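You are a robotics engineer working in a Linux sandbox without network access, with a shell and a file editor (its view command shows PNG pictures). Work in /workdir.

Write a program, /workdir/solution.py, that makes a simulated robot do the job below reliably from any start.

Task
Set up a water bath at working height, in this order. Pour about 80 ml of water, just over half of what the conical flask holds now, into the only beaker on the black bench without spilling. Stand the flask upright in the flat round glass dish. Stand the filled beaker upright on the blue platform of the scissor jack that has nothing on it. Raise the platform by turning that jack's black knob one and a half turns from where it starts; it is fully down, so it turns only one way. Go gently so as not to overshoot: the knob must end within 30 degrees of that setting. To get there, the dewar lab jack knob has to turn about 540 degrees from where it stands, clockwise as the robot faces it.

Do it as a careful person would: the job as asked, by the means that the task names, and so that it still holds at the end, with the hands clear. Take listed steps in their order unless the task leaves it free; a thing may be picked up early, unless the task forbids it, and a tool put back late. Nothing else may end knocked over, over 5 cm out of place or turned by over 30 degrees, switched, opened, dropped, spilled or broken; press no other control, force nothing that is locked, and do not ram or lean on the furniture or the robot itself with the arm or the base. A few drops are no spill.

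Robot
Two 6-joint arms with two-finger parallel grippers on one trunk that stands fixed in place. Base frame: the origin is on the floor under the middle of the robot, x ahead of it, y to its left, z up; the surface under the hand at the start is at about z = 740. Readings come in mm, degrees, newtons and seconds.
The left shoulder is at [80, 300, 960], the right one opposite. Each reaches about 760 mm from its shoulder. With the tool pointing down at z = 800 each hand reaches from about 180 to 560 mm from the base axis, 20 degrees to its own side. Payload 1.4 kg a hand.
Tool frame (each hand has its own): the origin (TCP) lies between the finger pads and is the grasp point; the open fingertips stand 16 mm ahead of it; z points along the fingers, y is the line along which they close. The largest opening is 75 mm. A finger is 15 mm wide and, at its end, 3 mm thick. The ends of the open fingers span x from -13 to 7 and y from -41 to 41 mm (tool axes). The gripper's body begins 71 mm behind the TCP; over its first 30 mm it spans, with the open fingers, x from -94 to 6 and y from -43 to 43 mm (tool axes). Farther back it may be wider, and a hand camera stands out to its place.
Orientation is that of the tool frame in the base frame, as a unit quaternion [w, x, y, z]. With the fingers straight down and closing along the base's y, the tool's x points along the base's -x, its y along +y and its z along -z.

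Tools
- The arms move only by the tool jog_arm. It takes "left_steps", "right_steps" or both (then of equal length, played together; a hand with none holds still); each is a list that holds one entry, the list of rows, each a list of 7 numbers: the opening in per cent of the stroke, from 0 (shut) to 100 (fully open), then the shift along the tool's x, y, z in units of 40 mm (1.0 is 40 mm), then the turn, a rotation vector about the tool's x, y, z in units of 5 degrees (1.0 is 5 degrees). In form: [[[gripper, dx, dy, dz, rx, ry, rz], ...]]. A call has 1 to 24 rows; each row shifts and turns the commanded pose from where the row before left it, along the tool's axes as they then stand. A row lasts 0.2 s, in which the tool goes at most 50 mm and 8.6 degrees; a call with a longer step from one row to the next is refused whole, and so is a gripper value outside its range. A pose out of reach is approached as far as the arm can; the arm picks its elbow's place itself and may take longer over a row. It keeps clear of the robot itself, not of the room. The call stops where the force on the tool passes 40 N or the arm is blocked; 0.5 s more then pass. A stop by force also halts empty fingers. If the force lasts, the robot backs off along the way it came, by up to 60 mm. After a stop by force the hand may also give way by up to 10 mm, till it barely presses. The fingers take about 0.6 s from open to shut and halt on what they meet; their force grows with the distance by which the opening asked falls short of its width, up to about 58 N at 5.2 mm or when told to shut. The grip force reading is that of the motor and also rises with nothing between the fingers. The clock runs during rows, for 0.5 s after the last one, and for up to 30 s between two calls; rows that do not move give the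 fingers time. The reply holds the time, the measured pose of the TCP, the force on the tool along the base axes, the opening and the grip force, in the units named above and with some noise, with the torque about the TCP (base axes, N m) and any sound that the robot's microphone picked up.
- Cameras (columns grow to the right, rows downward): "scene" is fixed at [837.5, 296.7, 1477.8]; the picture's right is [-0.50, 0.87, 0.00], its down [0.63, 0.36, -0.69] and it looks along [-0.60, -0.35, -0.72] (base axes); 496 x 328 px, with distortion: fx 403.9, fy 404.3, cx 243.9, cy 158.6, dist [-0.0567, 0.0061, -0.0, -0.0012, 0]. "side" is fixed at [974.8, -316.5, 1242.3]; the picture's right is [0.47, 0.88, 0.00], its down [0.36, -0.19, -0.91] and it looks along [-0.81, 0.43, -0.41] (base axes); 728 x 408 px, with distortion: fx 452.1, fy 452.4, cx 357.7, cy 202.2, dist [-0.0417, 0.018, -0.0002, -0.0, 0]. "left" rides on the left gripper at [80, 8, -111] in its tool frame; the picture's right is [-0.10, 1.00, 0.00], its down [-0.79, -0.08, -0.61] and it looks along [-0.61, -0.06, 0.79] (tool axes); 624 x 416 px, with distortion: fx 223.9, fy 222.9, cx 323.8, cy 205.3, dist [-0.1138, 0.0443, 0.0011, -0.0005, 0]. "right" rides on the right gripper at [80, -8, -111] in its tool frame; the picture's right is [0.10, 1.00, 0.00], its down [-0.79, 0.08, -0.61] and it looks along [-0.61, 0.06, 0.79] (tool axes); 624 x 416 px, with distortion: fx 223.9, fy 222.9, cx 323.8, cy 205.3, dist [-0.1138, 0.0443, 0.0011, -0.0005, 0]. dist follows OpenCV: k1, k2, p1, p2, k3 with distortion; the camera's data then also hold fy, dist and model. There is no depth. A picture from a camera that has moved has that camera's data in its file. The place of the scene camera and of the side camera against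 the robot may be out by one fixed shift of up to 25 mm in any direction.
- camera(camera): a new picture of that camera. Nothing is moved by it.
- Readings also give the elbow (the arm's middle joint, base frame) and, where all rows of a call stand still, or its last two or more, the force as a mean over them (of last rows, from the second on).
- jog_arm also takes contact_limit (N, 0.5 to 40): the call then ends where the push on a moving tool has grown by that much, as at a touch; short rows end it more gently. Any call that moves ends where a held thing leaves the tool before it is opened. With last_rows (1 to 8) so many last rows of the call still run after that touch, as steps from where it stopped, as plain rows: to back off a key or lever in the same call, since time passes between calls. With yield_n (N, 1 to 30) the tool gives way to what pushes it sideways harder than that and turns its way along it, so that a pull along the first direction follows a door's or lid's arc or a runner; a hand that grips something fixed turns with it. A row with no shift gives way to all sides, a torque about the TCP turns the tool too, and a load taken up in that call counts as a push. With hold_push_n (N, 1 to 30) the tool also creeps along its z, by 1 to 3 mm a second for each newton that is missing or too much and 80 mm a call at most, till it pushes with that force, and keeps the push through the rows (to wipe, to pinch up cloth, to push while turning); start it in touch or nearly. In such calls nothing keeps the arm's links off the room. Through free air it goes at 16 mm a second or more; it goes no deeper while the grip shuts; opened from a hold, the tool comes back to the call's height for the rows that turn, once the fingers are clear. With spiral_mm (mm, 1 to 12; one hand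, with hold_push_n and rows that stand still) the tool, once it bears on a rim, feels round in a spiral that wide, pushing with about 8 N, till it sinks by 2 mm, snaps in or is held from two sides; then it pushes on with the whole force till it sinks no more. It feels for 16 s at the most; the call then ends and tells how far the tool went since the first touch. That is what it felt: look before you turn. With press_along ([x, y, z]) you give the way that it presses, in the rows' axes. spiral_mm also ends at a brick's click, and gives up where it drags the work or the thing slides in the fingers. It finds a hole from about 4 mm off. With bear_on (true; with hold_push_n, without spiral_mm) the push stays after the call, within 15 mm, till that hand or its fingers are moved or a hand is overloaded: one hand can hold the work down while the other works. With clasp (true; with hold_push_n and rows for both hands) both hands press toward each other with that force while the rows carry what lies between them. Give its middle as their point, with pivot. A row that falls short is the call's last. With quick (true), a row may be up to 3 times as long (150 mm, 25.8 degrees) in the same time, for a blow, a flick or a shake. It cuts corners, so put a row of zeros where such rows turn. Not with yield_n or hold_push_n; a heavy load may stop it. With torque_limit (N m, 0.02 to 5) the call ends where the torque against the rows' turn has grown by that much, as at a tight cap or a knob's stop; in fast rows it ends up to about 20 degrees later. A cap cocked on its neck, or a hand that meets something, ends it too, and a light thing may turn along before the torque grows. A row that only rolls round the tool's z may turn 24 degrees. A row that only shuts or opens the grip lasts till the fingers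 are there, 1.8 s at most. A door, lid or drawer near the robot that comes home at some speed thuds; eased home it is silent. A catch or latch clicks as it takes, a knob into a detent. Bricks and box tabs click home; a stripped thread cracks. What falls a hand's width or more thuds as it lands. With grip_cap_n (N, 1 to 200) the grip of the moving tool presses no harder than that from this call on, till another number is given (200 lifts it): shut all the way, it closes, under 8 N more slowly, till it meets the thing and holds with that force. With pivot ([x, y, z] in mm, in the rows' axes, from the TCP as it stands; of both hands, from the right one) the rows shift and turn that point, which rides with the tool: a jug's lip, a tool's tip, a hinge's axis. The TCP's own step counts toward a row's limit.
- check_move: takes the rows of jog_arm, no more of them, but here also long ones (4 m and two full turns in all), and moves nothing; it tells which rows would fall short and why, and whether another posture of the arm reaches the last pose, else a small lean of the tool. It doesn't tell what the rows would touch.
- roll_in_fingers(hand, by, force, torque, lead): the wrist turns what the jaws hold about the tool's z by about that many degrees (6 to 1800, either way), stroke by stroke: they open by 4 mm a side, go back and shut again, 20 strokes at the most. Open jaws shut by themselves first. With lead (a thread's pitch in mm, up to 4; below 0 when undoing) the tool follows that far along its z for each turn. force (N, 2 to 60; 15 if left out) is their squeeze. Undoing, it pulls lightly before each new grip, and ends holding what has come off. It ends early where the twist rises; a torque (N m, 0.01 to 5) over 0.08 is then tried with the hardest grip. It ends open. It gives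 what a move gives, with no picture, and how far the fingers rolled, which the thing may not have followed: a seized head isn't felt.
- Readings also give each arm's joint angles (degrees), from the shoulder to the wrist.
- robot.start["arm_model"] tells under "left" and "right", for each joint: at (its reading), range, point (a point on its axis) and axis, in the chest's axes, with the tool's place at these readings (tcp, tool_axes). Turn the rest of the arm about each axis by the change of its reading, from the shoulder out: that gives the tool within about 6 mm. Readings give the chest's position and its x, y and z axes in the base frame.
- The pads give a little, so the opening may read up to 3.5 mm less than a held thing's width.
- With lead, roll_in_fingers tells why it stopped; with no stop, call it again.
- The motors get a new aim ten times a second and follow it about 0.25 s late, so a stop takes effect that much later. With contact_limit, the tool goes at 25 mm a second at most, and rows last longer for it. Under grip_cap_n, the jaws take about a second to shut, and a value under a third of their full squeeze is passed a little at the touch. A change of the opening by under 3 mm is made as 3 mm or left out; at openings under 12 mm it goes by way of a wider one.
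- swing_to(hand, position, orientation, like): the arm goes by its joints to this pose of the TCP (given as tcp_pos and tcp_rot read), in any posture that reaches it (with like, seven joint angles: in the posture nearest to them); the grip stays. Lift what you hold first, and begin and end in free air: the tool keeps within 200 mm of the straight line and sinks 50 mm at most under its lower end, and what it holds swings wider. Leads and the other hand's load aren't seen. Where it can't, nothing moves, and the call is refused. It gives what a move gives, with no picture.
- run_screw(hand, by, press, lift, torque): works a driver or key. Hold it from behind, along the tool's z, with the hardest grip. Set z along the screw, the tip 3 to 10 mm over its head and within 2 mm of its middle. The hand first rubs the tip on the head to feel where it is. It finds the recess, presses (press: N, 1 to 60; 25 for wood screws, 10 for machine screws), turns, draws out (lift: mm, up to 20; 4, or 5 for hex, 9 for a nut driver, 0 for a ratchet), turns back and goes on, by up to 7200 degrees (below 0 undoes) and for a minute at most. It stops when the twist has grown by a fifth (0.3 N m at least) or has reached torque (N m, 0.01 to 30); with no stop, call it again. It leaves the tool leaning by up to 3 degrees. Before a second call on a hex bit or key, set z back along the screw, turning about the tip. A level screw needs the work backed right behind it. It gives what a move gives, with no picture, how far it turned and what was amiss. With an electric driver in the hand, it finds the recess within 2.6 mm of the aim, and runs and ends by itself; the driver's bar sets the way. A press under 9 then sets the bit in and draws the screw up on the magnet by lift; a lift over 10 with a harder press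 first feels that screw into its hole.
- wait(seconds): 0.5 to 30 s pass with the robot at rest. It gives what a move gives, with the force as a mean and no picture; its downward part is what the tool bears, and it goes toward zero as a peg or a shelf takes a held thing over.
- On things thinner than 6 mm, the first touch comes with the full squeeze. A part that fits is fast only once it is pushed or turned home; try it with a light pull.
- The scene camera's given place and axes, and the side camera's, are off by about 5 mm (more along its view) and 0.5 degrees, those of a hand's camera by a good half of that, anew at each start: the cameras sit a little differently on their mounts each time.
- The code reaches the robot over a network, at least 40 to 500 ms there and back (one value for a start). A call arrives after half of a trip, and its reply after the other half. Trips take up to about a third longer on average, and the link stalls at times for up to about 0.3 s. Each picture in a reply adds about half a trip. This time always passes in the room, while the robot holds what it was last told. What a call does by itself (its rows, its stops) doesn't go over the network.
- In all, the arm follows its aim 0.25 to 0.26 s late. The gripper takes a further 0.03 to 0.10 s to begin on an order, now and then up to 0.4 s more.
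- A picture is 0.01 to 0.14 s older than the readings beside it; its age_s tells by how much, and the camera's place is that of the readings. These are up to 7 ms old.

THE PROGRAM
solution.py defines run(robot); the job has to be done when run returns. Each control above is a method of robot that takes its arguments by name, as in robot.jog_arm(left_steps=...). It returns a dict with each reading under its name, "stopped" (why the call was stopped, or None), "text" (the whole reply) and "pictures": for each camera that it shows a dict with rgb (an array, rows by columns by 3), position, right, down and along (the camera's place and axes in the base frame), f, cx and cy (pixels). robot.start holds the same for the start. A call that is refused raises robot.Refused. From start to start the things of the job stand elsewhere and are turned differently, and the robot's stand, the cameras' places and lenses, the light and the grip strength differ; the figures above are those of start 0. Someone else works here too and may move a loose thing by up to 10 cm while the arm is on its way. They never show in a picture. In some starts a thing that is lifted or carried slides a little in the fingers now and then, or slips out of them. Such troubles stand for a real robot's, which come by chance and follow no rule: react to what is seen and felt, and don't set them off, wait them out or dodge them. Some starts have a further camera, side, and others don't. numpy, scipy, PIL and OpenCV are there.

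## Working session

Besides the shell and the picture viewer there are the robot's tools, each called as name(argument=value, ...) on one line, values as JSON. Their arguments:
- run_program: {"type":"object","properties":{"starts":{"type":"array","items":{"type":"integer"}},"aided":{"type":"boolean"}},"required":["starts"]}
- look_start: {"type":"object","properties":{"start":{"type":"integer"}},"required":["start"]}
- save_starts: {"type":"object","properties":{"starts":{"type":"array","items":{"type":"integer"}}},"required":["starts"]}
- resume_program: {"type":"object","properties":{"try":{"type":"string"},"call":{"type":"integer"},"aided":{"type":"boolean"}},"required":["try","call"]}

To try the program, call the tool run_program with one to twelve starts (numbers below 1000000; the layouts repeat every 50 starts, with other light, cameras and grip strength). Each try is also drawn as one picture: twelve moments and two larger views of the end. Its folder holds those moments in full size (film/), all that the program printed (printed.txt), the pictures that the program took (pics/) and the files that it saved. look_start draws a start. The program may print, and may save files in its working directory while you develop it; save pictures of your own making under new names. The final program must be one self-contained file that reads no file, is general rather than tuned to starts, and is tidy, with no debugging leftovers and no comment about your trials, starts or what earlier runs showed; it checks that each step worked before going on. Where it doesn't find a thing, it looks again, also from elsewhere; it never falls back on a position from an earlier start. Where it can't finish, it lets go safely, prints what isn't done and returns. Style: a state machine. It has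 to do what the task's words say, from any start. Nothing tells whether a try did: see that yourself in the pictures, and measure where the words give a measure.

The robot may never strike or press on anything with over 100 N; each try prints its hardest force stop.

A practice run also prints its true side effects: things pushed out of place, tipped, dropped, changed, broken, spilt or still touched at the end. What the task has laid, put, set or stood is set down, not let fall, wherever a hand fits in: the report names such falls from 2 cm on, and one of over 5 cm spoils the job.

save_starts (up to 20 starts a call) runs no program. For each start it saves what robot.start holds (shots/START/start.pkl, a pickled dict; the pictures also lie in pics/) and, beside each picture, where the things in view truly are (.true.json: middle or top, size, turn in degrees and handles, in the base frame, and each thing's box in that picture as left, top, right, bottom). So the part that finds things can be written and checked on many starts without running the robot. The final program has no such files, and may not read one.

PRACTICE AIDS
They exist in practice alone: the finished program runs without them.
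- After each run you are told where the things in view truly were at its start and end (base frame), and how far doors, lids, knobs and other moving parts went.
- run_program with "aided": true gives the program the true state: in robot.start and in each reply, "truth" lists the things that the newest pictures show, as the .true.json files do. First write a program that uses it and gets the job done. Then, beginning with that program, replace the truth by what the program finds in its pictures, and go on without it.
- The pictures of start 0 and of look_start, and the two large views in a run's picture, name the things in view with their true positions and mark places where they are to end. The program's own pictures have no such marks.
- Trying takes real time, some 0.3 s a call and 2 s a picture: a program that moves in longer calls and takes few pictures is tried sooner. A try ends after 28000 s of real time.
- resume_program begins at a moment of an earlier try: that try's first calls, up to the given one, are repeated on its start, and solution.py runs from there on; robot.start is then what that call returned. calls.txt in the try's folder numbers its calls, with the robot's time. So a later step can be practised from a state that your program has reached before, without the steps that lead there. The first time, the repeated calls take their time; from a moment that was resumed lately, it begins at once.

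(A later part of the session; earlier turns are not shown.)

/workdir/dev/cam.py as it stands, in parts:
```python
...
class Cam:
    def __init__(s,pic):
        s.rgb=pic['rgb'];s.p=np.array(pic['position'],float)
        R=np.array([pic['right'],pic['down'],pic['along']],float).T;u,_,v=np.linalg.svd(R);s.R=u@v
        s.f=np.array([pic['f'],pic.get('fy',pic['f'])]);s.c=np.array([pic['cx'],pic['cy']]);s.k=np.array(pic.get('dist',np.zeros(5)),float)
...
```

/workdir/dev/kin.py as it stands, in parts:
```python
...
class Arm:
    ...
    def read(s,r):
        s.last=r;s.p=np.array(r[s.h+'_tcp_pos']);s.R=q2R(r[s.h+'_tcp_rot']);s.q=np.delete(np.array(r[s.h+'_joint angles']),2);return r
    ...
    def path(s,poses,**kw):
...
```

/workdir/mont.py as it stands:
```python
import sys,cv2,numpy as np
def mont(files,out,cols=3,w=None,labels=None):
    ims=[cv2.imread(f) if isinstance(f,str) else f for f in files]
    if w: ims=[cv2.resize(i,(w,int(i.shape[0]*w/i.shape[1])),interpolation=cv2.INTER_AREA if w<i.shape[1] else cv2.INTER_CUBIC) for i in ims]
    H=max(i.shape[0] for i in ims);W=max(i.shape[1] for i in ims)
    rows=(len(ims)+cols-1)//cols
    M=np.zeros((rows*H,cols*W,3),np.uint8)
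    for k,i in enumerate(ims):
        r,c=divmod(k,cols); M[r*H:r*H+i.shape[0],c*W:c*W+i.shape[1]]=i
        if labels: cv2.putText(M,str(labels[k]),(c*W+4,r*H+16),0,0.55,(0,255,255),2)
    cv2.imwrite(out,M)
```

```bash
cd /workdir; mkdir -p src; cat > src/p1_geom.py <<'E'
import copy

import cv2
import numpy as np
from scipy import ndimage
from scipy.optimize import least_squares
from scipy.spatial.transform import Rotation

DEG = np.pi / 180
UP = np.array([0.0, 0.0, 1.0])
BENCH = 740.0


# ---------------------------------------------------------------- geometry

def unit(v):
    v = np.asarray(v, float)
    return v / np.linalg.norm(v, axis=-1, keepdims=True)


def turn(vector):
    """Rotation matrix of a rotation vector in degrees."""
    return cv2.Rodrigues(np.asarray(vector, float) * DEG)[0]


def turn_of(matrix):
    """Rotation vector, in degrees, of a rotation matrix."""
    return Rotation.from_matrix(matrix).as_rotvec() / DEG


def rot_x(a):
    c, s = np.cos(a * DEG), np.sin(a * DEG)
    return np.array([[1, 0, 0], [0, c, -s], [0, s, c]])


def rot_y(a):
    c, s = np.cos(a * DEG), np.sin(a * DEG)
    return np.array([[c, 0, s], [0, 1, 0], [-s, 0, c]])


def rot_z(a):
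    c, s = np.cos(a * DEG), np.sin(a * DEG)
    return np.array([[c, -s, 0], [s, c, 0], [0, 0, 1]])


def heading(a):
    return np.array([np.cos(a * DEG), np.sin(a * DEG), 0.0])


def azimuth(v):
    return np.arctan2(v[1], v[0]) / DEG


def wrap(a, period=360.0):
    return (a + period / 2) % period - period / 2


def at_height(p, z):
    return np.array([p[0], p[1], z], float)


def tool_axes(az, dip, roll=0.0):
    """Tool whose fingers head to `az`, `dip` degrees below level, with the camera beneath at roll 0."""
    return rot_z(az) @ rot_y(90 + dip) @ rot_z(roll)


def between(a, b, step, angle):
    """Poses from a (left out) to b on a straight line, at most `step` mm and `angle` degrees apart."""
    w = turn_of(a[1].T @ b[1])
    n = int(max(1, np.ceil(np.linalg.norm(b[0] - a[0]) / step), np.ceil(np.linalg.norm(w) / angle)))
    return [(a[0] + (b[0] - a[0]) * k / n, a[1] @ turn(w * k / n)) for k in range(1, n + 1)]


# ---------------------------------------------------------------- the arms' kinematics

SIDE = {"left": 1, "right": -1}
JOINT_LOW = np.array([-148.0, -88, 2, -88, 2, -118])
JOINT_HIGH = np.array([173.0, 118, 175, 88, 178, 118])
UPPER_ARM, FOREARM, WRIST_LINK = 264.0, np.array([-60.0, 0, 245]), 74.0
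WRIST_TO_TCP = np.array([44.0, 0, 166.3])
CAMERA_PLACE = {h: np.array([80.0, 8 * s, -111]) for h, s in SIDE.items()}
CAMERA_AXES = {h: unit([[-0.098 * s, 0.995, 0], [-0.787, -0.077 * s, -0.612], [-0.609, -0.06 * s, 0.791]]).T
               for h, s in SIDE.items()}


def arm_root(hand):
    return np.array([60.0, 300 * SIDE[hand], 960])


def chain(hand, q):
    """Shoulder, elbow, the two wrist points and the TCP, and the tool's axes."""
    m = -SIDE[hand]
    R = rot_z(m * q[0])
    points = [arm_root(hand) + 20 * R[:, 0]]
    for angle, link in zip(q[1:4], (UPPER_ARM * UP, FOREARM, WRIST_LINK * UP)):
        R = R @ rot_y(angle)
        points.append(points[-1] + R @ link)
    R = R @ rot_x(m * (q[4] - 90)) @ rot_z(m * q[5])
    return np.array(points + [points[-1] + R @ WRIST_TO_TCP]), R


def forward(hand, q):
    points, R = chain(hand, q)
    return points[-1], R


def inverse(hand, pose):
    """Joint angles (elbow up) that reach a pose, whatever their limits; None beyond the arm's length."""
    p, R = pose
    m = -SIDE[hand]
    w = p - R @ WRIST_TO_TCP - arm_root(hand)
    base = azimuth(w)
    M = rot_z(-base) @ R
    yaw, pitch = -np.arcsin(np.clip(M[1, 2], -1, 1)), np.arctan2(M[0, 2], M[2, 2])
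    roll = azimuth(((rot_y(pitch / DEG) @ rot_x(yaw / DEG)).T @ M)[:, 0])
    r = np.hypot(w[0], w[1]) - 20 - WRIST_LINK * np.sin(pitch)
    z = w[2] - WRIST_LINK * np.cos(pitch)
    fore = np.linalg.norm(FOREARM)
    cosine = (r * r + z * z - UPPER_ARM ** 2 - fore ** 2) / (2 * UPPER_ARM * fore)
    if abs(cosine) > 1:
        return None
    bend = np.arccos(cosine)
    shoulder = np.arctan2(r, z) - np.arctan2(fore * np.sin(bend), UPPER_ARM + fore * cosine)
    elbow = bend + np.arctan2(-FOREARM[0], FOREARM[2])
    return np.array([m * base, shoulder / DEG, elbow / DEG, wrap((pitch - shoulder - elbow) / DEG),
                     90 + m * yaw / DEG, m * roll])


def joint_margin(q):
    """Degrees left to the nearest joint limit; the stretched elbow counts as one."""
    if q is None:
        return -90.0
    return min((q - JOINT_LOW).min(), (JOINT_HIGH - q).min(), q[2] - 22)
E
cat > src/p2_cal.py <<'E'


# ---------------------------------------------------------------- pictures

class View:
    """A picture with its camera model. `p` and `R` are the best estimate of where the camera stood."""

    def __init__(self, name, picture):
        self.name = name
        self.rgb = np.asarray(picture["rgb"])
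        u, _, v = np.linalg.svd(np.array([picture["right"], picture["down"], picture["along"]], float).T)
        self.p, self.R = np.array(picture["position"], float), u @ v
        self.given = (self.p, self.R)
        self.f = np.array([picture["f"], picture.get("fy", picture["f"])], float)
        self.centre = np.array([picture["cx"], picture["cy"]], float)
        self.dist = np.array(picture.get("dist", np.zeros(5)), float)
        self.free = np.ones(self.rgb.shape[:2], bool)
        self.joints, self.slack, self.jack_marks = None, np.zeros(6), None
        self.layers = {}

    def shifted(self, x):
        other = copy.copy(self)
        other.p, other.R = self.p + x[:3], turn(x[3:]) @ self.R
        return other

    def distortion(self, x, y):
        k1, k2, p1, p2, k3 = self.dist
        r2 = np.minimum(x * x + y * y, 9.0)
        return (1 + r2 * (k1 + r2 * (k2 + r2 * k3)),
                2 * p1 * x * y + p2 * (r2 + 2 * x * x), p1 * (r2 + 2 * y * y) + 2 * p2 * x * y)

    def project(self, points):
        c = (np.asarray(points, float) - self.p) @ self.R
        z = np.maximum(c[..., 2], 1e-3)
        x, y = np.clip(c[..., 0] / z, -9, 9), np.clip(c[..., 1] / z, -9, 9)
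        g, dx, dy = self.distortion(x, y)
        return np.stack([x * g + dx, y * g + dy], -1) * self.f + self.centre

    def local_rays(self, uv):
        t = (np.asarray(uv, float) - self.centre) / self.f
        x, y = t[..., 0], t[..., 1]
        for _ in range(20):
            g, dx, dy = self.distortion(x, y)
            x, y = (x + (t[..., 0] - dx) / g) / 2, (y + (t[..., 1] - dy) / g) / 2
        return unit(np.stack([x, y, np.ones_like(x)], -1))

    def shows(self, uv):
        """Which of these pixels lie in the picture and are not hidden by the hand itself."""
        h, w = self.free.shape
        inside = (uv[..., 0] > 2) & (uv[..., 0] < w - 3) & (uv[..., 1] > 2) & (uv[..., 1] < h - 3)
        return inside & self.free[np.clip(uv[..., 1], 0, h - 1).astype(int), np.clip(uv[..., 0], 0, w - 1).astype(int)]

    def hide_hand(self, opening):
        """Masks the fingers and the gripper's body, drawn from their outline in the tool's axes."""
        local = copy.copy(self)
        local.p, local.R = CAMERA_PLACE[self.name], CAMERA_AXES[self.name]
        mask = np.zeros(self.free.shape, np.uint8)
        g = opening / 2
        parts = [[(x, s * y, z) for x, y, z in ((8, g, 17), (-14, g, 17), (8, g + 4, 17), (8, g, -70),
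                                               (8, g + 31, -56), (8, g + 31, -70), (-45, g, -56), (-45, g + 31, -56))]
                 for s in (1, -1)]
        parts.append([(x, y, z) for x in (-60, -5) for y in (-50, 50) for z in (-60, -130)])
        for part in parts:
            corners = np.array(part, float)
            mix = np.linspace(0, 1, 7)[:, None, None, None]
            outline = local.project((corners[:, None] * mix + corners[None] * (1 - mix)).reshape(-1, 3))
            cv2.fillConvexPoly(mask, cv2.convexHull(np.clip(outline, -2000, 2000).astype(np.int32)), 1)
        self.free = cv2.dilate(mask, np.ones((9, 9), np.uint8)) == 0

    def layer(self, name):
        if name not in self.layers:
            rgb = cv2.GaussianBlur(self.rgb.astype(np.float32), (0, 0), 0.7)
            self.layers.update(blue=rgb[..., 2], blueness=rgb[..., 2] - rgb[..., 0],
                               paint=((rgb[..., 2] - rgb[..., 0] > 0.36 * rgb[..., 2] + 4)
                                      & (rgb[..., 2] - rgb[..., 1] > 0.17 * rgb[..., 2] + 2)).astype(np.float32),
                               grey=np.sqrt(rgb.mean(2) + 8))
        return self.layers[name]


def sample(image, uv):
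    return ndimage.map_coordinates(image, [uv[..., 1], uv[..., 0]], order=1, mode="nearest")


def plan_grid(centre, half, cell, z):
    """Points of a level square at height z; rows run along x and columns along y."""
    s = np.arange(-half, half + cell / 2, cell)
    x, y = np.meshgrid(centre[0] + s, centre[1] + s, indexing="ij")
    return np.stack([x, y, np.full_like(x, z)], -1)


# ---------------------------------------------------------------- the jack, and the arms' calibration against it

PLATE_HALF = np.array([91.5, 98.4])
PLATE_TOP, FOOT_TOP = BENCH + 56, BENCH + 3.5


class Jack:
    """The jack's place. Its own x points from the knob into the jack, its y to the left, and z is the base's."""

    def __init__(self, x, y, yaw):
        self.origin, self.yaw, self.R = np.array([x, y, 0.0]), yaw, rot_z(yaw)

    def to_base(self, points):
        return np.asarray(points, float) @ self.R.T + self.origin

    def to_own(self, points):
        return (np.asarray(points, float) - self.origin) @ self.R

    def edges(self, eye):
        """Ends of the four edges of the platform and the four of the foot, as their outline is seen from `eye`."""
        corners = np.array([[-1, -1], [1, -1], [1, 1], [-1, 1]]) * PLATE_HALF
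        outward = np.array([[0, -1], [1, 0], [0, 1], [-1, 0]])
        near = ((self.to_own(eye)[:2] - corners) * outward).sum(1) > 0
        z = np.r_[PLATE_TOP - 1.0 * near, np.where(near, BENCH, FOOT_TOP)]
        ends = [self.to_base(np.c_[np.tile(c, (2, 1)), z]) for c in (corners, np.roll(corners, -1, 0))]
        return ends[0], ends[1], np.c_[np.tile(outward, (2, 1)), np.zeros(8)] @ self.R.T

    def covers(self, eye, points, z, margin):
        """Whether the sight lines to these points cross the plate at height z."""
        hit = eye + (points - eye) * ((z - eye[2]) / (points[:, 2] - eye[2]))[:, None]
        return (abs(self.to_own(hit)[:, :2]) < PLATE_HALF + margin).all(1)

    def marks(self, view, reach, count=32):
        """Finds the plates' edges within `reach` pixels of where they are expected: (edge numbers, rays)."""
        a, b, outward = self.edges(view.p)
        edge = np.repeat(np.arange(8), count)
        points = a[edge] + (b - a)[edge] * np.tile(np.linspace(0.04, 0.96, count), 8)[:, None]
        margin = 3 + reach
        backed = (edge < 4) & self.covers(view.p, points, FOOT_TOP, margin)
        good = ~((edge >= 4) & self.covers(view.p, points, PLATE_TOP, margin)) & ~(backed & (reach > 4))
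        uv = view.project(points)
        along = view.project(points + unit(b - a)[edge]) - uv
        normal = unit(np.c_[-along[:, 1], along[:, 0]] + 1e-9)
        normal *= -np.sign(((view.project(points + outward[edge]) - uv) * normal).sum(1))[:, None]
        steps = np.arange(-reach, reach + 0.01, 0.25)
        line = uv[:, None] + normal[:, None] * steps[:, None]
        rise = sample(view.layer("blueness"), line + normal[:, None]) - sample(view.layer("blueness"), line - normal[:, None])
        best = rise.argmax(1)
        found = line[np.arange(len(edge)), best]
        good &= (rise.max(1) > 7) & (best > 0) & (best < len(steps) - 1) & view.shows(found)
        good &= sample(view.layer("paint"), found + 3 * normal) > 0.5
        return edge[good], view.local_rays(found[good])

    def misfit(self, view, marks):
        """Distances in pixels between found marks and the edges."""
        a, b, _ = self.edges(view.p)
        return (marks[1] @ view.R.T * unit(np.cross(a - view.p, b - view.p))[marks[0]]).sum(1) * view.f[0]


def find_jack(views, centre, half):
    """Best match of the platform's rectangle to the blue paint in these views: (Jack, share that is blue)."""
    cell = 4.0
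    grid = plan_grid(centre, half, cell, PLATE_TOP)
    blue, seen = np.zeros(grid.shape[:2], np.float32), np.zeros(grid.shape[:2], np.float32)
    for view in views:
        uv = view.project(grid)
        shown, paint = view.shows(uv), sample(view.layer("paint"), uv)
        weight = shown * (1.0 if view.name in SIDE else 0.2 + 0.5 * paint)
        blue += weight * paint
        seen += weight
    vote = ((2 * blue - seen) / (seen + 0.3)).astype(np.float32)
    offsets = plan_grid((0, 0), 160, cell, 0)
    best = (-np.inf,)
    for yaw in np.arange(-88.0, 90, 2):
        beyond = (abs(offsets @ rot_z(yaw))[..., :2] - PLATE_HALF).max(-1)
        inside = (beyond < 0).astype(np.float32)
        score = cv2.filter2D(vote, -1, inside - ((beyond >= 0) & (beyond < 16)), borderType=cv2.BORDER_CONSTANT)
        i = np.unravel_index(score.argmax(), score.shape)
        if score[i] > best[0]:
            best = (score[i], i, yaw, inside)
    _, i, yaw, inside = best
    share = cv2.filter2D((vote > 0).astype(np.float32), -1, inside / inside.sum(), borderType=cv2.BORDER_CONSTANT)[i]
    return Jack(grid[i][0], grid[i][1], yaw), float(share)


class Calibration:
    """Where the hands and their cameras truly are, fitted to the jack's edges in all pictures so far.

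    Per arm: six joint offsets, a shift and turn of its root, and a shift and turn of the camera on its mount.
    Each picture has a little slack of its own on top of that.
    """

    SPREAD = np.r_[0.7, 0.7, 0.7, 2.2, 2.2, 2.2, 5, 3, 2, 0.3, 0.4, 0.3, 2, 2, 2, 0.3, 0.3, 0.3]
    SLACK = np.r_[0.7, 0.7, 0.7, 0.13, 0.13, 0.13]

    def __init__(self):
        self.errors = {hand: np.zeros(18) for hand in SIDE}
        self.jack, self.views = None, []

    @staticmethod
    def _true(hand, q, e):
        p, R = forward(hand, q + e[:6])
        tilt = turn(e[9:12])
        return arm_root(hand) + e[6:9] + tilt @ (p - arm_root(hand)), tilt @ R

    def true_pose(self, hand, q):
        return self._true(hand, q, self.errors[hand])

    def joints_for(self, hand, pose):
        """The joint readings at which the tool truly has this pose, or None."""
        e = self.errors[hand]
        tilt = turn(e[9:12])
        q = inverse(hand, (arm_root(hand) + tilt.T @ (pose[0] - arm_root(hand) - e[6:9]), tilt.T @ pose[1]))
        return None if q is None else q - e[:6]

    def camera_pose(self, view, e):
        p0, R0 = forward(view.name, view.joints)
        p, R = self._true(view.name, view.joints, e)
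        return p + R @ (R0.T @ (view.given[0] - p0) + e[12:15]), R @ turn(e[15:18]) @ R0.T @ view.given[1]

    def place(self, view):
        p, R = self.camera_pose(view, self.errors[view.name])
        view.p, view.R = p + view.slack[:3], turn(view.slack[3:]) @ R

    def lock_on(self, view, jack, spread):
        """Aligns one view by itself with the jack, from several first guesses; keeps the marks if they fit."""
        best = (0, None)
        guesses = [(0, 0, 0)] + ([] if spread < 1 else [(3, 0, 0), (-3, 0, 0), (0, 3, 0), (0, -3, 0)])
        prior = spread * np.r_[6, 6, 6, 3, 3, 3]
        for guess in guesses:
            x = np.r_[0, 0, 0, view.R @ np.array(guess, float)]
            for reach in (r for r in (24, 12, 6, 3, 2.5) if r <= 24 * spread):
                marks = jack.marks(view.shifted(x), reach)
                if len(marks[0]) < 20:
                    break
                x = least_squares(lambda y: np.r_[jack.misfit(view.shifted(y), marks), y / prior], x,
                                  loss="soft_l1" if reach > 20 else "cauchy", f_scale=reach / 5, max_nfev=12).x
            else:
                close = abs(jack.misfit(view.shifted(x), marks)) < 1.0
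                merit = close.sum() - 2 * np.sum((x / prior) ** 2)
                if merit > best[0] and (np.bincount(marks[0][close] % 4, minlength=4) >= 6).sum() >= 2:
                    best = (merit, (marks[0][close], marks[1][close]))
        view.jack_marks = best[1] if best[0] >= 25 else None
        return view.jack_marks is not None

    def add(self, view, spread):
        """Places a new view, and learns from it if it shows the jack."""
        self.place(view)
        if self.jack is None or not self.lock_on(view, self.jack, spread):
            return False
        self.views.append(view)
        self.solve()
        return True

    def solve(self, rounds=4):
        first = {"left": 3, "right": 21}
        for _ in range(rounds):
            n = 39 + 6 * len(self.views)
            weight = 1 / np.r_[1e3, 1e3, 1e3, self.SPREAD, self.SPREAD, np.tile(self.SLACK, len(self.views))] ** 2
            state = np.concatenate([np.zeros(3), self.errors["left"], self.errors["right"]] + [v.slack for v in self.views])
            for k, view in enumerate(self.views):
                weight[39 + 6 * k:45 + 6 * k] /= 1 + np.sum((view.slack / self.SLACK) ** 2) / 15
            normal, pull = np.diag(weight), -weight * state
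            for k, view in enumerate(self.views):
                e, jack = self.errors[view.name], self.jack
                r = jack.misfit(view, view.jack_marks)
                by_pose = np.array([jack.misfit(view.shifted(d), view.jack_marks) - r for d in np.eye(6) * 0.01]).T / 0.01
                by_jack = np.array([Jack(*(np.r_[jack.origin[:2], jack.yaw] + d)).misfit(view, view.jack_marks) - r
                                    for d in np.eye(3) * 0.01]).T / 0.01
                if "sensitivity" not in view.layers:
                    p0, R0 = self.camera_pose(view, e)
                    view.layers["sensitivity"] = np.array([np.r_[p - p0, turn_of(R @ R0.T)] for p, R in (
                        self.camera_pose(view, e + d) for d in np.eye(18) * 0.01)]).T / 0.01
                J = np.zeros((len(r), n))
                J[:, :3], J[:, 39 + 6 * k:45 + 6 * k] = by_jack, by_pose
                J[:, first[view.name]:first[view.name] + 18] = by_pose @ view.layers["sensitivity"]
                w = 1 / 0.6 ** 2 / (1 + (r / max(0.6, 1.5 * np.median(abs(r)))) ** 2)
                normal += J.T @ (J * w[:, None])
                pull -= J.T @ (r * w)
            step = np.linalg.solve(normal, pull)
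            self.jack = Jack(*(np.r_[self.jack.origin[:2], self.jack.yaw] + step[:3]))
            for hand, i in first.items():
                self.errors[hand] = self.errors[hand] + step[i:i + 18]
            for k, view in enumerate(self.views):
                view.slack = view.slack + step[39 + 6 * k:45 + 6 * k]
                self.place(view)
E
cat > dev/load.py <<'E'
import sys,pickle,json,glob,os,time
sys.path.insert(0,'/workdir')
from mont import mont
for f in sorted(glob.glob('/workdir/src/p*.py')): exec(compile(open(f).read(),f,'exec'))
np.set_printoptions(precision=2,suppress=True,linewidth=170)
def start_truth(s):
    T={}
    for f in glob.glob(f'/workdir/shots/{s%50}/pics/*.true.json'):
        for t in json.load(open(f))['things']: T.setdefault(t['name'],t)
    return T
def bgr(v,g=.7): return (255*(v.rgb[:,:,::-1]/255.)**g).astype(np.uint8)
E
cd dev; cat > t8.py <<'E'
from load import *
out=[]
for s in range(60):
    d=pickle.load(open(f'../shots/{s}/start.pkl','rb'));V=[]
    for n,p in d['pictures'].items():
        if n=='side' and s%2: continue
        v=View(n,p)
        if n in SIDE: v.hide_hand(75)
        V.append(v)
    j,share=find_jack(V,(480,0),360);T=start_truth(s)['dewar lab jack top']
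    out.append([s,*(j.origin[:2]-T['top'][:2]),j.yaw-T['yaw']-90,share])
out=np.array(out);print(out[(abs(out[:,1:3]).max(1)>20)|(abs(out[:,3])>8)|(out[:,4]<.8)])
L=pickle.load(open('../runs/005_start0/log.pkl','rb'));ims=[]
for l in (L[0],L[22]):
    v=View(l['cam'],l['pic']);v.hide_hand(75);im=bgr(v);cv2.drawContours(im,cv2.findContours((~v.free).astype(np.uint8),1,1)[0],-1,(0,255,0));ims.append(im)
mont(ims,'../v/a.png',2)
for run in ('005_start0','005_start6'):
    L=pickle.load(open(f'../runs/{run}/log.pkl','rb'));cal=Calibration();t=time.time();cnt={'left':0,'right':0}
    for l in L:
        if l['tag']!='cal':continue
        h=l['cam'];v=View(h,l['pic']);v.hide_hand(75);v.joints=np.delete(np.array(l['read'][h+'_joint angles']),2)
        if cal.jack is None: cal.jack,_=find_jack([v],(500,0),200)
        ok=cal.add(v,1.3 if cnt[h]<2 else .3);cnt[h]+=ok
        if not ok: print('miss')
    print(cal.jack.origin,cal.jack.yaw,time.time()-t);print(cal.errors);print(np.array([v.slack for v in cal.views]).std(0),abs(np.array([v.slack for v in cal.views])).max(0))
E
time python3 t8.py
```

```text
[[  2.    24.    16.    88.     0.98]
 [  4.    -8.    40.    68.     0.98]
 [  7.    -2.   -26.     2.     0.93]
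 [  9.   -20.   -16.   -88.     0.95]
 [ 11.   -24.    16.     4.     0.92]
 [ 12.    -2.    -4.    86.     0.95]
 [ 13.    -4.   -22.     2.     0.98]
 [ 14.    12.    28.     2.     0.95]
 [ 17.   -18.     8.    84.     0.84]
 [ 18.    -4.    10.    88.     0.96]
 [ 19.     5.    11.    -1.     0.79]
 [ 20.   -20.    16.   -88.     0.95]
 [ 23.    10.    -8.    88.     0.96]
 [ 25.    -2.    -6.    86.     0.96]
 [ 26.    10.    -6.   -88.     0.88]
 [ 28.   -16.   -16.   -88.     0.91]
 [ 30.    24.     6.    -2.     0.99]
 [ 31.    -8.   -20.    87.     0.75]
 [ 32.   -14.    -4.   -82.     0.98]
 [ 33.    22.    20.    88.     0.95]
 [ 35.    18.    28.    14.     0.98]
 [ 36.     2.   -28.     2.     0.99]
 [ 37.   -28.   -42.    -4.     0.9 ]
 [ 40.   -28.     2.    -4.     0.96]
 [ 42.    -4.   -38.   -88.     0.75]
 [ 46.    -8.   -22.    88.     0.97]
 [ 47.     6.   -28.    86.     0.95]
 [ 48.    18.   -20.   -88.     0.98]
 [ 49.     2.     6.    88.     0.92]
 [ 50.     0.    32.   -88.     0.97]
 [ 51.     6.    -2.   -86.     0.9 ]
 [ 52.    12.    20.   -88.     0.95]
 [ 54.    -8.    32.    64.     0.96]
 [ 57.    10.   -30.   -88.     0.88]
 [ 59.     0.   -28.    -2.     0.99]]
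miss
miss
miss
[499.39 -15.81   0.  ] -89.33160325494364 3.5894620418548584
{'left': array([-0.4 , -0.48, -0.11, -2.6 , -0.83, -0.25, -1.29, -2.  ,  3.69,  0.34, -0.43,  0.08,  2.09, -0.69, -3.88, -0.1 ,  0.25,  0.04]), 'right': array([-0.71,  0.09, -1.07,  0.86,  0.46, -0.2 ,  1.3 ,  1.99,  3.63, -0.22, -0.32, -0.13, -1.09, -6.21, -5.22, -0.07,  0.1 ,  0.31])}
[5.18 7.69 5.28 0.27 0.15 0.19] [26.01 38.72 26.43  1.16  0.4   0.62]
[534.54  -0.39   0.  ] -0.16574325706892448 3.6206209659576416
{'left': array([ 0.44, -0.2 ,  0.06, -1.91,  2.04,  2.6 , -2.94,  0.53, -0.3 ,  0.1 , -0.22, -0.08, -1.18,  0.7 , -1.19, -0.39,  0.11, -0.08]), 'right': array([-0.19,  0.73, -0.27, -0.23, -0.36,  2.24,  2.9 , -0.53,  1.16, -0.15, -0.26, -0.04,  0.61,  2.42, -1.24, -0.  , -0.32, -0.07])}
[0.42 0.54 0.4  0.06 0.06 0.11] [1.19 1.26 1.12 0.13 0.14 0.28]
real	0m19.154s
user	0m23.481s
sys	0m0.531s
```

View /workdir/v/a.png

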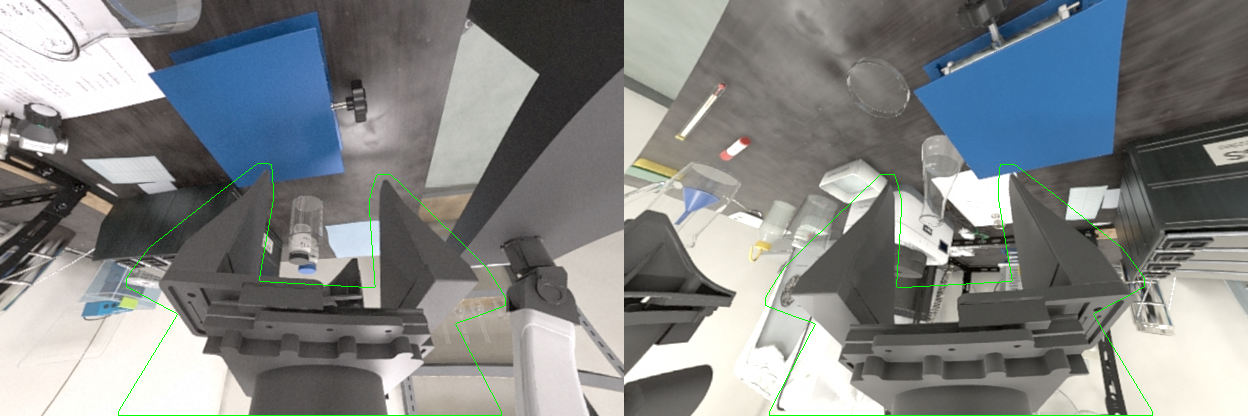

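```bash
cd /workdir; cat > src/p5_arm.py <<'E'


# ---------------------------------------------------------------- moving an arm

class Trouble(Exception):
    """A step did not work."""


class Arm:
    """Moves one hand to true poses, allowing for the calibration and for the lag and sag of its soft joints."""

    LAG = np.array([0.12, 0.62, 0.35, 0.18, 0.35, 0.22])

    def __init__(self, robot, hand, calibration):
        self.robot, self.hand, self.calibration = robot, hand, calibration
        self.opening = 100.0
        self.sag, self.direction = np.zeros(6), np.zeros(6)
        self.read(robot.start)
        self.command, self.target = self.reading, self.q

    def read(self, reply):
        w, x, y, z = reply[self.hand + "_tcp_rot"]
        self.reading = (np.array(reply[self.hand + "_tcp_pos"], float), Rotation.from_quat([x, y, z, w]).as_matrix())
        self.q = np.delete(np.array(reply[self.hand + "_joint angles"], float), 2)
        self.width = float(reply[self.hand + "_grip_width"])
        self.force = np.array(reply.get(self.hand + "_mean force", reply[self.hand + "_contact_force"]), float)
        self.reply = reply

    @property
    def pose(self):
        """Where the tool truly is."""
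        p0, R0 = forward(self.hand, self.q)
        p, R = self.calibration.true_pose(self.hand, self.q)
        return p + R @ R0.T @ (self.reading[0] - p0), R @ R0.T @ self.reading[1]

    @property
    def aim(self):
        """The true pose that the tool was last sent to."""
        return self.calibration.true_pose(self.hand, self.target)

    def joints(self, pose):
        q = self.calibration.joints_for(self.hand, pose)
        if joint_margin(q) < -6:
            raise Trouble("a pose is out of the %s arm's reach" % self.hand)
        return np.clip(q, JOINT_LOW + 1, JOINT_HIGH - 1)

    def _command_for(self, q):
        moving = abs(q - self.target) > 0.04
        self.direction = np.where(moving, np.sign(q - self.target), self.direction)
        self.target = q
        return forward(self.hand, np.clip(q + self.sag + self.LAG * self.direction, JOINT_LOW + 0.3, JOINT_HIGH - 0.3))

    def _send(self, commands, **options):
        """Plays commanded poses as rows. Returns why the robot stopped, or None."""
        rows, last = [], self.command
        for command in commands:
            for p, R in between(last, command, 48, 8.4):
                rows.append([self.opening, *(last[1].T @ (p - last[0]) / 40), *(turn_of(last[1].T @ R) / 5)])
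                last = (p, R)
        self.command = last
        for k in range(0, len(rows), 24):
            steps = [[[float(x) for x in row] for row in rows[k:k + 24]]]
            self.read(self.robot.jog_arm(**{self.hand + "_steps": steps}, **options))
            if self.reply["stopped"]:
                self.command, self.target, self.direction = self.reading, self.q, np.zeros(6)
                return self.reply["stopped"]
        return None

    def follow(self, poses, **options):
        """One row for each true pose."""
        return self.follow_joints([self.joints(pose) for pose in poses], **options)

    def follow_joints(self, path, **options):
        return self._send([self._command_for(q) for q in path], **options)

    def move(self, pose, step=25.0, angle=6.0, **options):
        """Straight line to a true pose."""
        return self.follow(between(self.aim, pose, step, angle), **options)

    def rest(self, rows=2, **options):
        return self._send([self.command] * rows, **options)

    def grip(self, width, rows=1, **options):
        self.opening = float(np.clip(width / 0.75, 0, 100))
        return self.rest(rows, **options)

    def settle(self, pose=None, tolerance=1.0, tries=5):
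        """Works the joints through their friction until the tool is at the pose. Returns the error left, in mm."""
        pose = self.aim if pose is None else pose
        goal = self.joints(pose)
        for attempt in range(tries + 1):
            p, R = self.pose
            error = np.linalg.norm(p - pose[0]) + 1.0 * np.linalg.norm(turn_of(R.T @ pose[1]))
            if error < tolerance or attempt == tries:
                return error
            miss = goal - self.joints(self.pose)
            wanted = abs(miss) > 0.06
            onward = np.sign(miss) == self.direction
            self.sag += np.where(onward, miss, 0.0) * wanted + np.where(~onward, miss - (goal - self.target), 0.0) * wanted \
                - np.where(onward, goal - self.target, 0.0) * wanted
            self.direction = np.where(wanted, np.sign(miss), self.direction)
            self.target = np.where(wanted, goal, self.target)
            self._send([self._command_for(self.target)] * 2)

    def look(self, spread=0.3):
        """A placed picture from the hand's camera, taken at rest."""
        self.rest(2)
        view = View(self.hand, self.robot.camera(camera=self.hand)["pictures"][self.hand])
        view.joints = self.q
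        view.hide_hand(self.width)
        self.calibration.add(view, spread)
        return view


def look_pose(hand, point, az, elevation, distance, above=22.0, roll=0.0):
    """Tool pose whose camera looks toward `az` and down at a point, which lies `above` degrees up the picture."""
    sight = rot_z(az) @ rot_y(90 + elevation) @ rot_z(90 + roll) @ rot_x(180 * 0 - above)
    flip = np.diag([1.0, 1, 1])
    camera = sight @ flip
    R = camera @ CAMERA_AXES[hand].T
    eye = point - distance * (rot_z(az) @ rot_y(elevation))[:, 0]
    return eye - R @ CAMERA_PLACE[hand], R
E
cd dev; cat > t9.py <<'E'
from load import *
p,R=look_pose('right',np.array([500,0,796.]),0,60,300);print(p,R);C=R@CAMERA_AXES['right'];print(C.T@(np.array([500,0,796.])-p-R@CAMERA_PLACE['right']))
d=pickle.load(open('../shots/0/start.pkl','rb'));v=View('scene',d['pictures']['scene'])
def hit(v,uv,z): r=v.R@v.local_rays(np.array(uv,float));return v.p+r*(z-v.p[2])/r[2]
for uv in ((172,87),(215,45),(608,157),(395,97),(250,80)): print(hit(v,np.array(uv)/1.25,893))
print(hit(v,np.array((176,113))/1.25,843),hit(v,np.array((300,203))/1.25,740))
E
python3 t9.py
```

```text
[455.27   0.12 968.04] [[-0.96  0.09  0.25]
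 [ 0.1   1.   -0.  ]
 [-0.25  0.02 -0.97]]
[   0.06 -112.43  278.18]
[ 215.83 -375.91  893.  ]
[  36.53 -401.91  893.  ]
[ -5.64 434.47 893.  ]
[ 20.88  33.13 893.  ]
[ 115.64 -251.26  893.  ]
[ 232.53 -362.83  843.  ] [242.16 -58.13 740.  ]
```

```bash
cd /workdir; python3 - <<'E'
s=open('src/p5_arm.py').read()
a=s.index("            onward = np.sign");b=s.index("            self.direction = np.where(wanted")
s=s[:a]+"            self.sag = self.sag + wanted * (miss - (goal - self.target))\n"+s[b:]
a=s.index("def look_pose")
s=s[:a].rstrip()+"\n"
open('src/p5_arm.py','w').write(s)
E
cat > src/p6_plan.py <<'E'


# ---------------------------------------------------------------- what the arms must keep clear of

def look_pose(hand, point, az, elevation, distance, above=22.0, roll=0.0):
    """Tool pose whose camera looks toward `az` and down at a point that lies `above` degrees up the picture."""
    sight = rot_z(az) @ rot_y(90 + elevation)
    R = sight @ rot_z(90 + roll) @ rot_x(-above) @ CAMERA_AXES[hand].T
    return point - distance * sight[:, 2] - R @ CAMERA_PLACE[hand], R


def arm_balls(hand, q, opening=75.0):
    """Balls (x, y, z, radius) that cover the arm; the first ten are the fingers."""
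    points, R = chain(hand, q)
    g = opening / 2
    tool = np.array([(x, s * (g + y), z, r) for s in (1, -1) for x, y, z, r in (
        (-3, 2, 8, 9), (-10, 7, -20, 15), (-15, 13, -55, 20), (-50, 13, -60, 17), (-82, 13, -64, 12))]
        + [(x, y, -84, 24) for x in (-22, -66) for y in (-24, 24)]
        + [(-44, 0, z, 35) for z in (-115, -145, -175)]
        + [(88, 0, -121, 24), (50, 0, -125, 11), (20, 0, -125, 11)], float)
    upward = unit(points[3] - points[2])
    outward = np.cross(upward, rot_z(-SIDE[hand] * q[0])[:, 1])
    links = [(*(points[3] + 55 * outward), 42), (*points[2], 45), (*points[1], 50)]
    links += [(*(points[1] + (points[2] - points[1]) * t), 38) for t in (0.25, 0.5, 0.75)]
    links += [(*(points[0] + (points[1] - points[0]) * t), 40) for t in (0.4, 0.7)]
    return np.vstack([np.c_[tool[:, :3] @ R.T + points[-1], tool[:, 3]], links])


def box_gap(points, low, high):
    d = np.maximum(np.asarray(low) - points, points - np.asarray(high))
    return np.linalg.norm(np.maximum(d, 0), axis=1) + np.minimum(d.max(1), 0)


def post_gap(points, place, radius, top):
    d = np.c_[np.linalg.norm(points[:, :2] - place[:2], axis=1) - radius, points[:, 2] - top]
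    return np.linalg.norm(np.maximum(d, 0), axis=1) + np.minimum(d.max(1), 0)


class Room:
    """Free space: above the bench, off the robot, the jack, the glassware and the clutter round the work area."""

    def __init__(self, jack, posts=(), other_arm=None, ceiling_of_unknown=None):
        self.jack, self.posts, self.other_arm, self.unknown = jack, list(posts), other_arm, ceiling_of_unknown

    def gaps(self, balls):
        p, own = balls[:, :3], self.jack.to_own(balls[:, :3])
        gaps = [p[:, 2] - BENCH,
                box_gap(p, (-100, -450, 0), (168, 450, 853)),
                post_gap(p, np.array([-40.0, 0]), 40, 2000),
                box_gap(own, (*-PLATE_HALF, 0), (*PLATE_HALF, PLATE_TOP)),
                box_gap(own, (-128, -28, 0), (0, 28, PLATE_TOP)),
                box_gap(own, (120, 120, 0), (900, 900, 905)), box_gap(own, (25, 325, 0), (900, 900, 840)),
                box_gap(own, (115, -900, 0), (900, -280, 935)), box_gap(own, (0, -900, 0), (900, -325, 785)),
                box_gap(own, (-120, -900, 0), (900, -570, 960))]
        gaps += [post_gap(p, *post) for post in self.posts]
        if self.unknown is not None:
            gaps.append(box_gap(own, (-250, -900, 0), (900, 900, self.unknown)))
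        if self.other_arm is not None:
            apart = np.linalg.norm(p[:, None] - self.other_arm[None, :, :3], axis=2) - self.other_arm[:, 3]
            gaps.append(apart.min(1) - 15)
        return np.min(gaps, axis=0) - balls[:, 3]

    def clearance(self, hand, q, opening=75.0, load=None):
        """Least gap, in mm, between the room and the arm with the balls that it carries (tool axes)."""
        balls = arm_balls(hand, q, opening)
        gap = min(self.gaps(balls).min(), (post_gap(balls[:22, :3], arm_root(hand), 55, 1010) - balls[:22, 3]).min())
        if load is not None:
            p, R = forward(hand, q)
            carried = np.c_[load[:, :3] @ R.T + p, load[:, 3]]
            gap = min(gap, self.gaps(carried).min(), (post_gap(carried[:, :3], arm_root(hand), 55, 1010) - load[:, 3]).min())
        return gap


def joint_line(hand, a, b, step=30.0, angle=7.0):
    """Joint angles from a (left out) to b, in steps that move the tool by about `step` mm and `angle` degrees."""
    poses = [forward(hand, a + (b - a) * t) for t in np.linspace(0, 1, 5)]
    need = max(max(np.linalg.norm(v[0] - u[0]) / step, np.linalg.norm(turn_of(u[1].T @ v[1])) / angle)
               for u, v in zip(poses, poses[1:]))
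    n = max(1, int(np.ceil(4 * need)))
    return [a + (b - a) * k / n for k in range(1, n + 1)]


def find_route(hand, start, goal, room, opening=75.0, wanted=15.0):
    """A path of joint angles for the empty hand: direct, or by way of raised postures. None if all are blocked."""
    def raised(q, by):
        p, R = forward(hand, q)
        for share in (1.0, 0.7, 0.4):
            for lean in (0, 10, 20, 35):
                higher = inverse(hand, (p + by * share * UP, turn(-lean * rot_z(-SIDE[hand] * q[0])[:, 1]) @ R))
                if joint_margin(higher) > 0:
                    return higher
        return q

    ends = min(wanted, *(room.clearance(hand, q, opening) - 2 for q in (start, goal)))
    tucked = np.array([(start[0] + goal[0]) / 2, 0, 80, 60, 90, (start[5] + goal[5]) / 2])
    ways = [[]] + [via for by in (60, 130, 220) for via in (
        [raised(start, by)], [raised(goal, by)], [raised(start, by), raised(goal, by)])]
    ways += [[raised(start, 130), tucked, raised(goal, 130)],
             [raised(start, 130), np.r_[start[0], tucked[1:]], np.r_[goal[0], tucked[1:]], raised(goal, 130)]]
    for via in ways:
        stations = [start, *via, goal]
        path = [q for a, b in zip(stations, stations[1:]) for q in joint_line(hand, a, b)]
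        if all(room.clearance(hand, q, opening) >= ends for q in path):
            return path
    return None
E
cat > dev/devlib.py <<'E'


import pickle
LOG=[]
def keep(v,tag,**k):
    c=copy.copy(v);c.layers={};LOG.append(dict(tag=tag,v=c.__dict__,**k));return v
def dump(): pickle.dump(LOG,open('log.pkl','wb'))
def truth(r,name): return next(t for t in r['truth'] if t['name']==name)
np.set_printoptions(precision=2,suppress=True,linewidth=170)
class Dev:
    def __init__(s,robot):
        s.robot=robot;s.cal=Calibration();s.arms={h:Arm(robot,h,s.cal) for h in SIDE}
        T=truth(robot.start,'dewar lab jack top');s.cal.jack=Jack(T['top'][0]+3,T['top'][1]-3,T['yaw']+90)
        s.T={k:np.array(truth(robot.start,n)['centre']) for k,n in (('flask','conical flask'),('beaker','lab beaker'),('dish','petri dish'))}
        for a in s.arms.values(): a.move((a.aim[0]+70*UP,a.aim[1]))
    def room(s,h,skip=(),unknown=None):
        o=s.arms['left' if h=='right' else 'right']
        posts=[(s.T[k],r,z) for k,r,z in (('flask',42,800),('flask',28,845),('flask',19,886),('beaker',40,836),('dish',45,755)) if k not in skip]
        return Room(s.cal.jack,posts,arm_balls(o.hand,o.q),unknown)
    def go(s,h,pose,**k):
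        a=s.arms[h];q=a.joints(pose);path=find_route(h,a.target,q,s.room(h,**k),a.width)
        if path is None: raise Trouble('no route')
        a.sag=np.zeros(6);r=a.follow_joints(path)
        if r: print('stop',r)
    def view(s,h,pt,az,el,dist,tag,spread=.3,above=22,gap=15,**k):
        best=None;room=s.room(h,**k)
        for da in (0,-10,10,-20,20,-35,35):
            for de in (0,-5,5,-12,12):
                for roll in (0,-20,20,-40,40):
                    pose=look_pose(h,np.array(pt,float),az+da,el+de,dist,above,roll);q=inverse(h,pose)
                    if joint_margin(q)<5 or room.clearance(h,q)<gap: continue
                    c=abs(da)+2*abs(de)+abs(roll)/4
                    if best is None or c<best[0]: best=(c,pose)
        if best is None: print('no view',tag);return
        s.go(h,best[1],**k);v=s.arms[h].look(spread);print(tag,h,best[0],v.jack_marks is not None,v.slack)
        return keep(v,tag,T=s.T,jack=(*s.cal.jack.origin[:2],s.cal.jack.yaw))
    def park(s,h):
        a=s.arms[h];a.follow_joints(find_route(h,a.target,np.array([-8,0,85,60,90,0.]),s.room(h),a.width))
    def calibrate(s,h):
        j=s.cal.jack;sg=SIDE[h];az=azimuth(j.origin-arm_root(h))
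        for i,(da,el,d) in enumerate(((0,50,300),(-45*sg,58,280),(35*sg,48,330))):
            s.view(h,at_height(j.origin,PLATE_TOP),az+da,el,d,'cal',1.3 if i<2 else .5,unknown=890)
E
cat > dev/e2.py <<'E'
def run(robot):
    try:
        d=Dev(robot);d.calibrate('right');j=d.cal.jack;h='right';a=d.arms[h]
        F=d.T['flask'];az=azimuth(F-arm_root(h))
        d.view(h,d.T['dish'],j.yaw,65,240,'dish');d.view(h,d.T['dish'],j.yaw+30,50,150,'dish')
        d.view(h,F,az,35,240,'flask');d.view(h,F,az,5,190,'flask',above=10,gap=8)
        for k in range(4):
            p,R=a.aim;g=(p+np.random.uniform(-6,6,3)+[0,0,5],R);a.move(g);e0=a.pose[0]-g[0];t=a.reply['time_s'];e=a.settle(g,.6);print('settle',e0,e,a.pose[0]-g[0],a.sag,a.reply['time_s']-t)
        d.park(h);h='left';d.calibrate(h);j=d.cal.jack
        B=d.T['beaker'];az=azimuth(B-arm_root(h))
        d.view(h,B,az,45,220,'beaker');d.view(h,B,az,12,170,'beaker',above=15,gap=8)
        K=j.to_base([-120,0,768])
        d.view(h,K,j.yaw,25,130,'knob',gap=8,above=28);d.view(h,K,j.yaw,50,130,'knob',gap=8,above=28);d.view(h,K,j.yaw-90,55,130,'knob',gap=8,above=28)
        print(d.cal.errors,j.origin,j.yaw)
    finally: dump()
E
cat > build.sh <<'E'
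#!/bin/bash
# build.sh [experiment]
cd /workdir
if [ -n "$1" ]; then cat src/p[1-7]*.py dev/devlib.py dev/$1.py > solution.py; else cat src/p*.py > solution.py; fi
python3 -m py_compile solution.py
E
chmod +x build.sh; ./build.sh e2
```

```text
(no output)
```

run_program(starts=[2], aided=true)

```text
start 2: the program ran to its end; ended at 111 s after 69 calls; force stops 0; side effects: none; picture: runs/006_start2/film.png
truly, at the start (base frame, mm): conical flask middle [608.0, -241.0, 812.0], turned 26.0 degrees; lab beaker middle [411.0, 176.0, 787.0], turned 62.0 degrees; petri dish middle [446.0, -226.0, 747.0], turned -30.0 degrees; dewar lab jack top top [580.0, 0.0, 796.0], turned -90.0 degrees; dewar lab jack knob middle [483.0, 0.0, 768.0], turned to -0.0 degrees (shut 0.0, open 5040.0); wiping cloth middle [457.0, 478.0, 741.0], its own corners [[334.0, 604.0, 741.0], [330.0, 365.0, 741.0], [571.0, 358.0, 741.0], [576.0, 597.0, 741.0]], 100% lying open; lid middle [640.0, 360.0, 829.0], turned -90.0 degrees; silica sand jar middle [640.0, 360.0, 786.0], turned -90.0 degrees; soapy water tray middle [628.0, -400.0, 761.0], turned -90.0 degrees; lid middle [640.0, 440.0, 829.0], turned -90.0 degrees; lab thermometer middle [360.0, -550.0, 745.0], turned -90.0 degrees; silica gel jar middle [640.0, 440.0, 786.0], turned -90.0 degrees; marker pen middle [430.0, -600.0, 749.0], turned -90.0 degrees; dewar lab jack thrust collar middle [490.0, 0.0, 768.0], slid to -0.0 (shut -2.0, open 70.0); front organiser lid middle [747.0, 277.0, 896.0], turned to -0.0 degrees (shut 0.0, open 100.0); dewar lab jack lower inner arm middle [536.0, 0.0, 764.0], turned to -0.0 degrees (shut -2.0, open 62.0)
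truly, at the end (base frame, mm): conical flask middle [608.0, -241.0, 812.0], turned 26.0 degrees; lab beaker middle [411.0, 176.0, 787.0], turned 62.0 degrees; petri dish middle [446.0, -226.0, 747.0], turned -30.0 degrees; dewar lab jack top top [580.0, 0.0, 796.0], turned -90.0 degrees; dewar lab jack knob middle [483.0, 0.0, 768.0], turned to -0.0 degrees (shut 0.0, open 5040.0); dewar lab jack thrust collar middle [490.0, 0.0, 768.0], slid to -0.0 (shut -2.0, open 70.0); dewar lab jack lower inner arm middle [536.0, 0.0, 764.0], turned to -0.0 degrees (shut -2.0, open 62.0); dewar lab jack platform middle [580.0, 0.0, 793.0], slid to -0.0 (shut 0.0, open 126.0); dewar lab jack middle [580.0, 0.0, 748.0], turned -90.0 degrees; dewar lab jack upper outer arm middle [612.0, 0.0, 779.0], turned to -0.0 degrees (shut -2.0, open 62.0); dewar lab jack lower outer arm middle [624.0, 0.0, 764.0], turned to -0.0 degrees (shut -2.0, open 62.0); soapy water tray middle [628.0, -400.0, 761.0], turned -90.0 degrees; lab thermometer middle [360.0, -550.0, 745.0], turned -90.0 degrees; method sheet middle [834.0, -146.0, 740.0], its own corners [[707.0, -53.0, 740.0], [705.0, -235.0, 740.0], [962.0, -239.0, 740.0], [964.0, -57.0, 740.0]], 100% lying open; marker pen middle [430.0, -600.0, 749.0], turned -90.0 degrees; slit foam collar middle [815.0, -386.0, 907.0]
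truly, parts that move: dewar lab jack knob turns from 0 (shut) to 5040 (open) degrees: -0 at the start, -0 to -0 on the way, -0 at the end; dewar lab jack thrust collar slides from -2 (shut) to 70 (open) mm: -0 at the start, -0 to -0 on the way, -0 at the end; front organiser lid turns from 0 (shut) to 100 (open) degrees: -0 at the start, -0 to -0 on the way, -0 at the end; dewar lab jack lower inner arm turns from -2 (shut) to 62 (open) degrees: -0 at the start, -0 to -0 on the way, -0 at the end; dewar lab jack upper inner arm turns from -2 (shut) to 62 (open) degrees: -0 at the start, -0 to -0 on the way, -0 at the end; dewar lab jack platform slides from 0 (shut) to 126 (open) mm: -0 at the start, -0 to -0 on the way, -0 at the end; dewar lab jack upper outer arm turns from -2 (shut) to 62 (open) degrees: -0 at the start, -0 to -0 on the way, -0 at the end; dewar lab jack lower outer arm turns from -2 (shut) to 62 (open) degrees: -0 at the start, -0 to -0 on the way, -0 at the end
cal right 0.0 True [-0.    0.    0.05 -0.01  0.01  0.  ]
cal right 10.0 True [ 0.02 -0.21 -0.13  0.02  0.02 -0.02]
cal right 5.0 True [-0.14  0.06  0.03 -0.02  0.01  0.04]
dish right 0.0 True [0.31 0.43 0.97 0.11 0.01 0.14]
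dish right 0.0 True [-0.39 -0.2   1.49  0.05 -0.08  0.06]
flask right 0.0 True [-1.06  0.56  0.67  0.06  0.04  0.22]
flask right 0.0 False [0. 0. 0. 0. 0. 0.]
settle [-1.65  0.56 -5.08] 1.8683301446928917 [-0.29 -1.32 -0.42] [ 0.    0.06 -0.06 -0.17  0.15  0.03] 6.5
settle [-0.57 -1.23 -0.07] 0.4853998405203729 [ 0.04 -0.4   0.03] [-0.21 -0.01 -0.18  0.01 -0.19 -0.18] 6.399999999999999
settle [ 1.85 -2.86  0.77] 2.4254737358901513 [ 0.58 -1.72  0.55] [-0.06 -0.27 -0.11 -0.12  0.08 -0.05] 6.5
settle [ 2.29 -2.68  2.22] 1.9125843513320744 [0.31 0.88 0.82] [-0.13 -0.2   0.25 -0.43 -0.24  0.03] 6.399999999999999
cal left 0.0 True [-0.1   0.04 -0.05 -0.02 -0.    0.01]
cal left 10.0 True [-0.08  0.03  0.08 -0.03  0.02  0.07]
cal left 0.0 True [-0.27  0.39 -0.17  0.01  0.04 -0.02]
beaker left 0.0 True [ 0.   -0.54  0.94 -0.1  -0.09 -0.03]
no view beaker
knob left 0.0 True [-1.26  0.14  1.73  0.09  0.37 -0.06]
knob left 20.0 True [ 0.42 -0.15  0.12 -0.06 -0.12 -0.16]
knob left 5.0 True [ 0.75  0.44 -0.06  0.09 -0.04 -0.03]
{'left': array([-0.25,  0.62, -0.81, -1.  , -3.63,  3.19, -5.49,  0.79,  0.96,  0.24, -0.11,  0.05, -0.48,  0.18, -1.63,  0.16,  0.16, -0.07]), 'right': array([-1.36,  0.48,  0.56,  2.99, -0.54, -1.25,  5.49, -0.79,  1.93, -0.5 , -0.42, -0.25,  0.71,  2.67, -4.56,  0.05, -0.25, -0.16])} [576.72 -13.64   0.  ] -1.140962217041697
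```

```bash
cd /workdir/dev; cat >> load.py <<'E'
def logs(run):
    L=pickle.load(open(f'/workdir/runs/{run}/log.pkl','rb'))
    for l in L:
        v=View.__new__(View);v.__dict__.update(l['v']);l['v']=v
    return L
E
python3 -c "
from load import *
L=logs('006_start2')
mont([bgr(l['v']) for l in L if l['tag']!='cal'],'../v/a.png',2,w=936)
"
```

```text
(no output)
```

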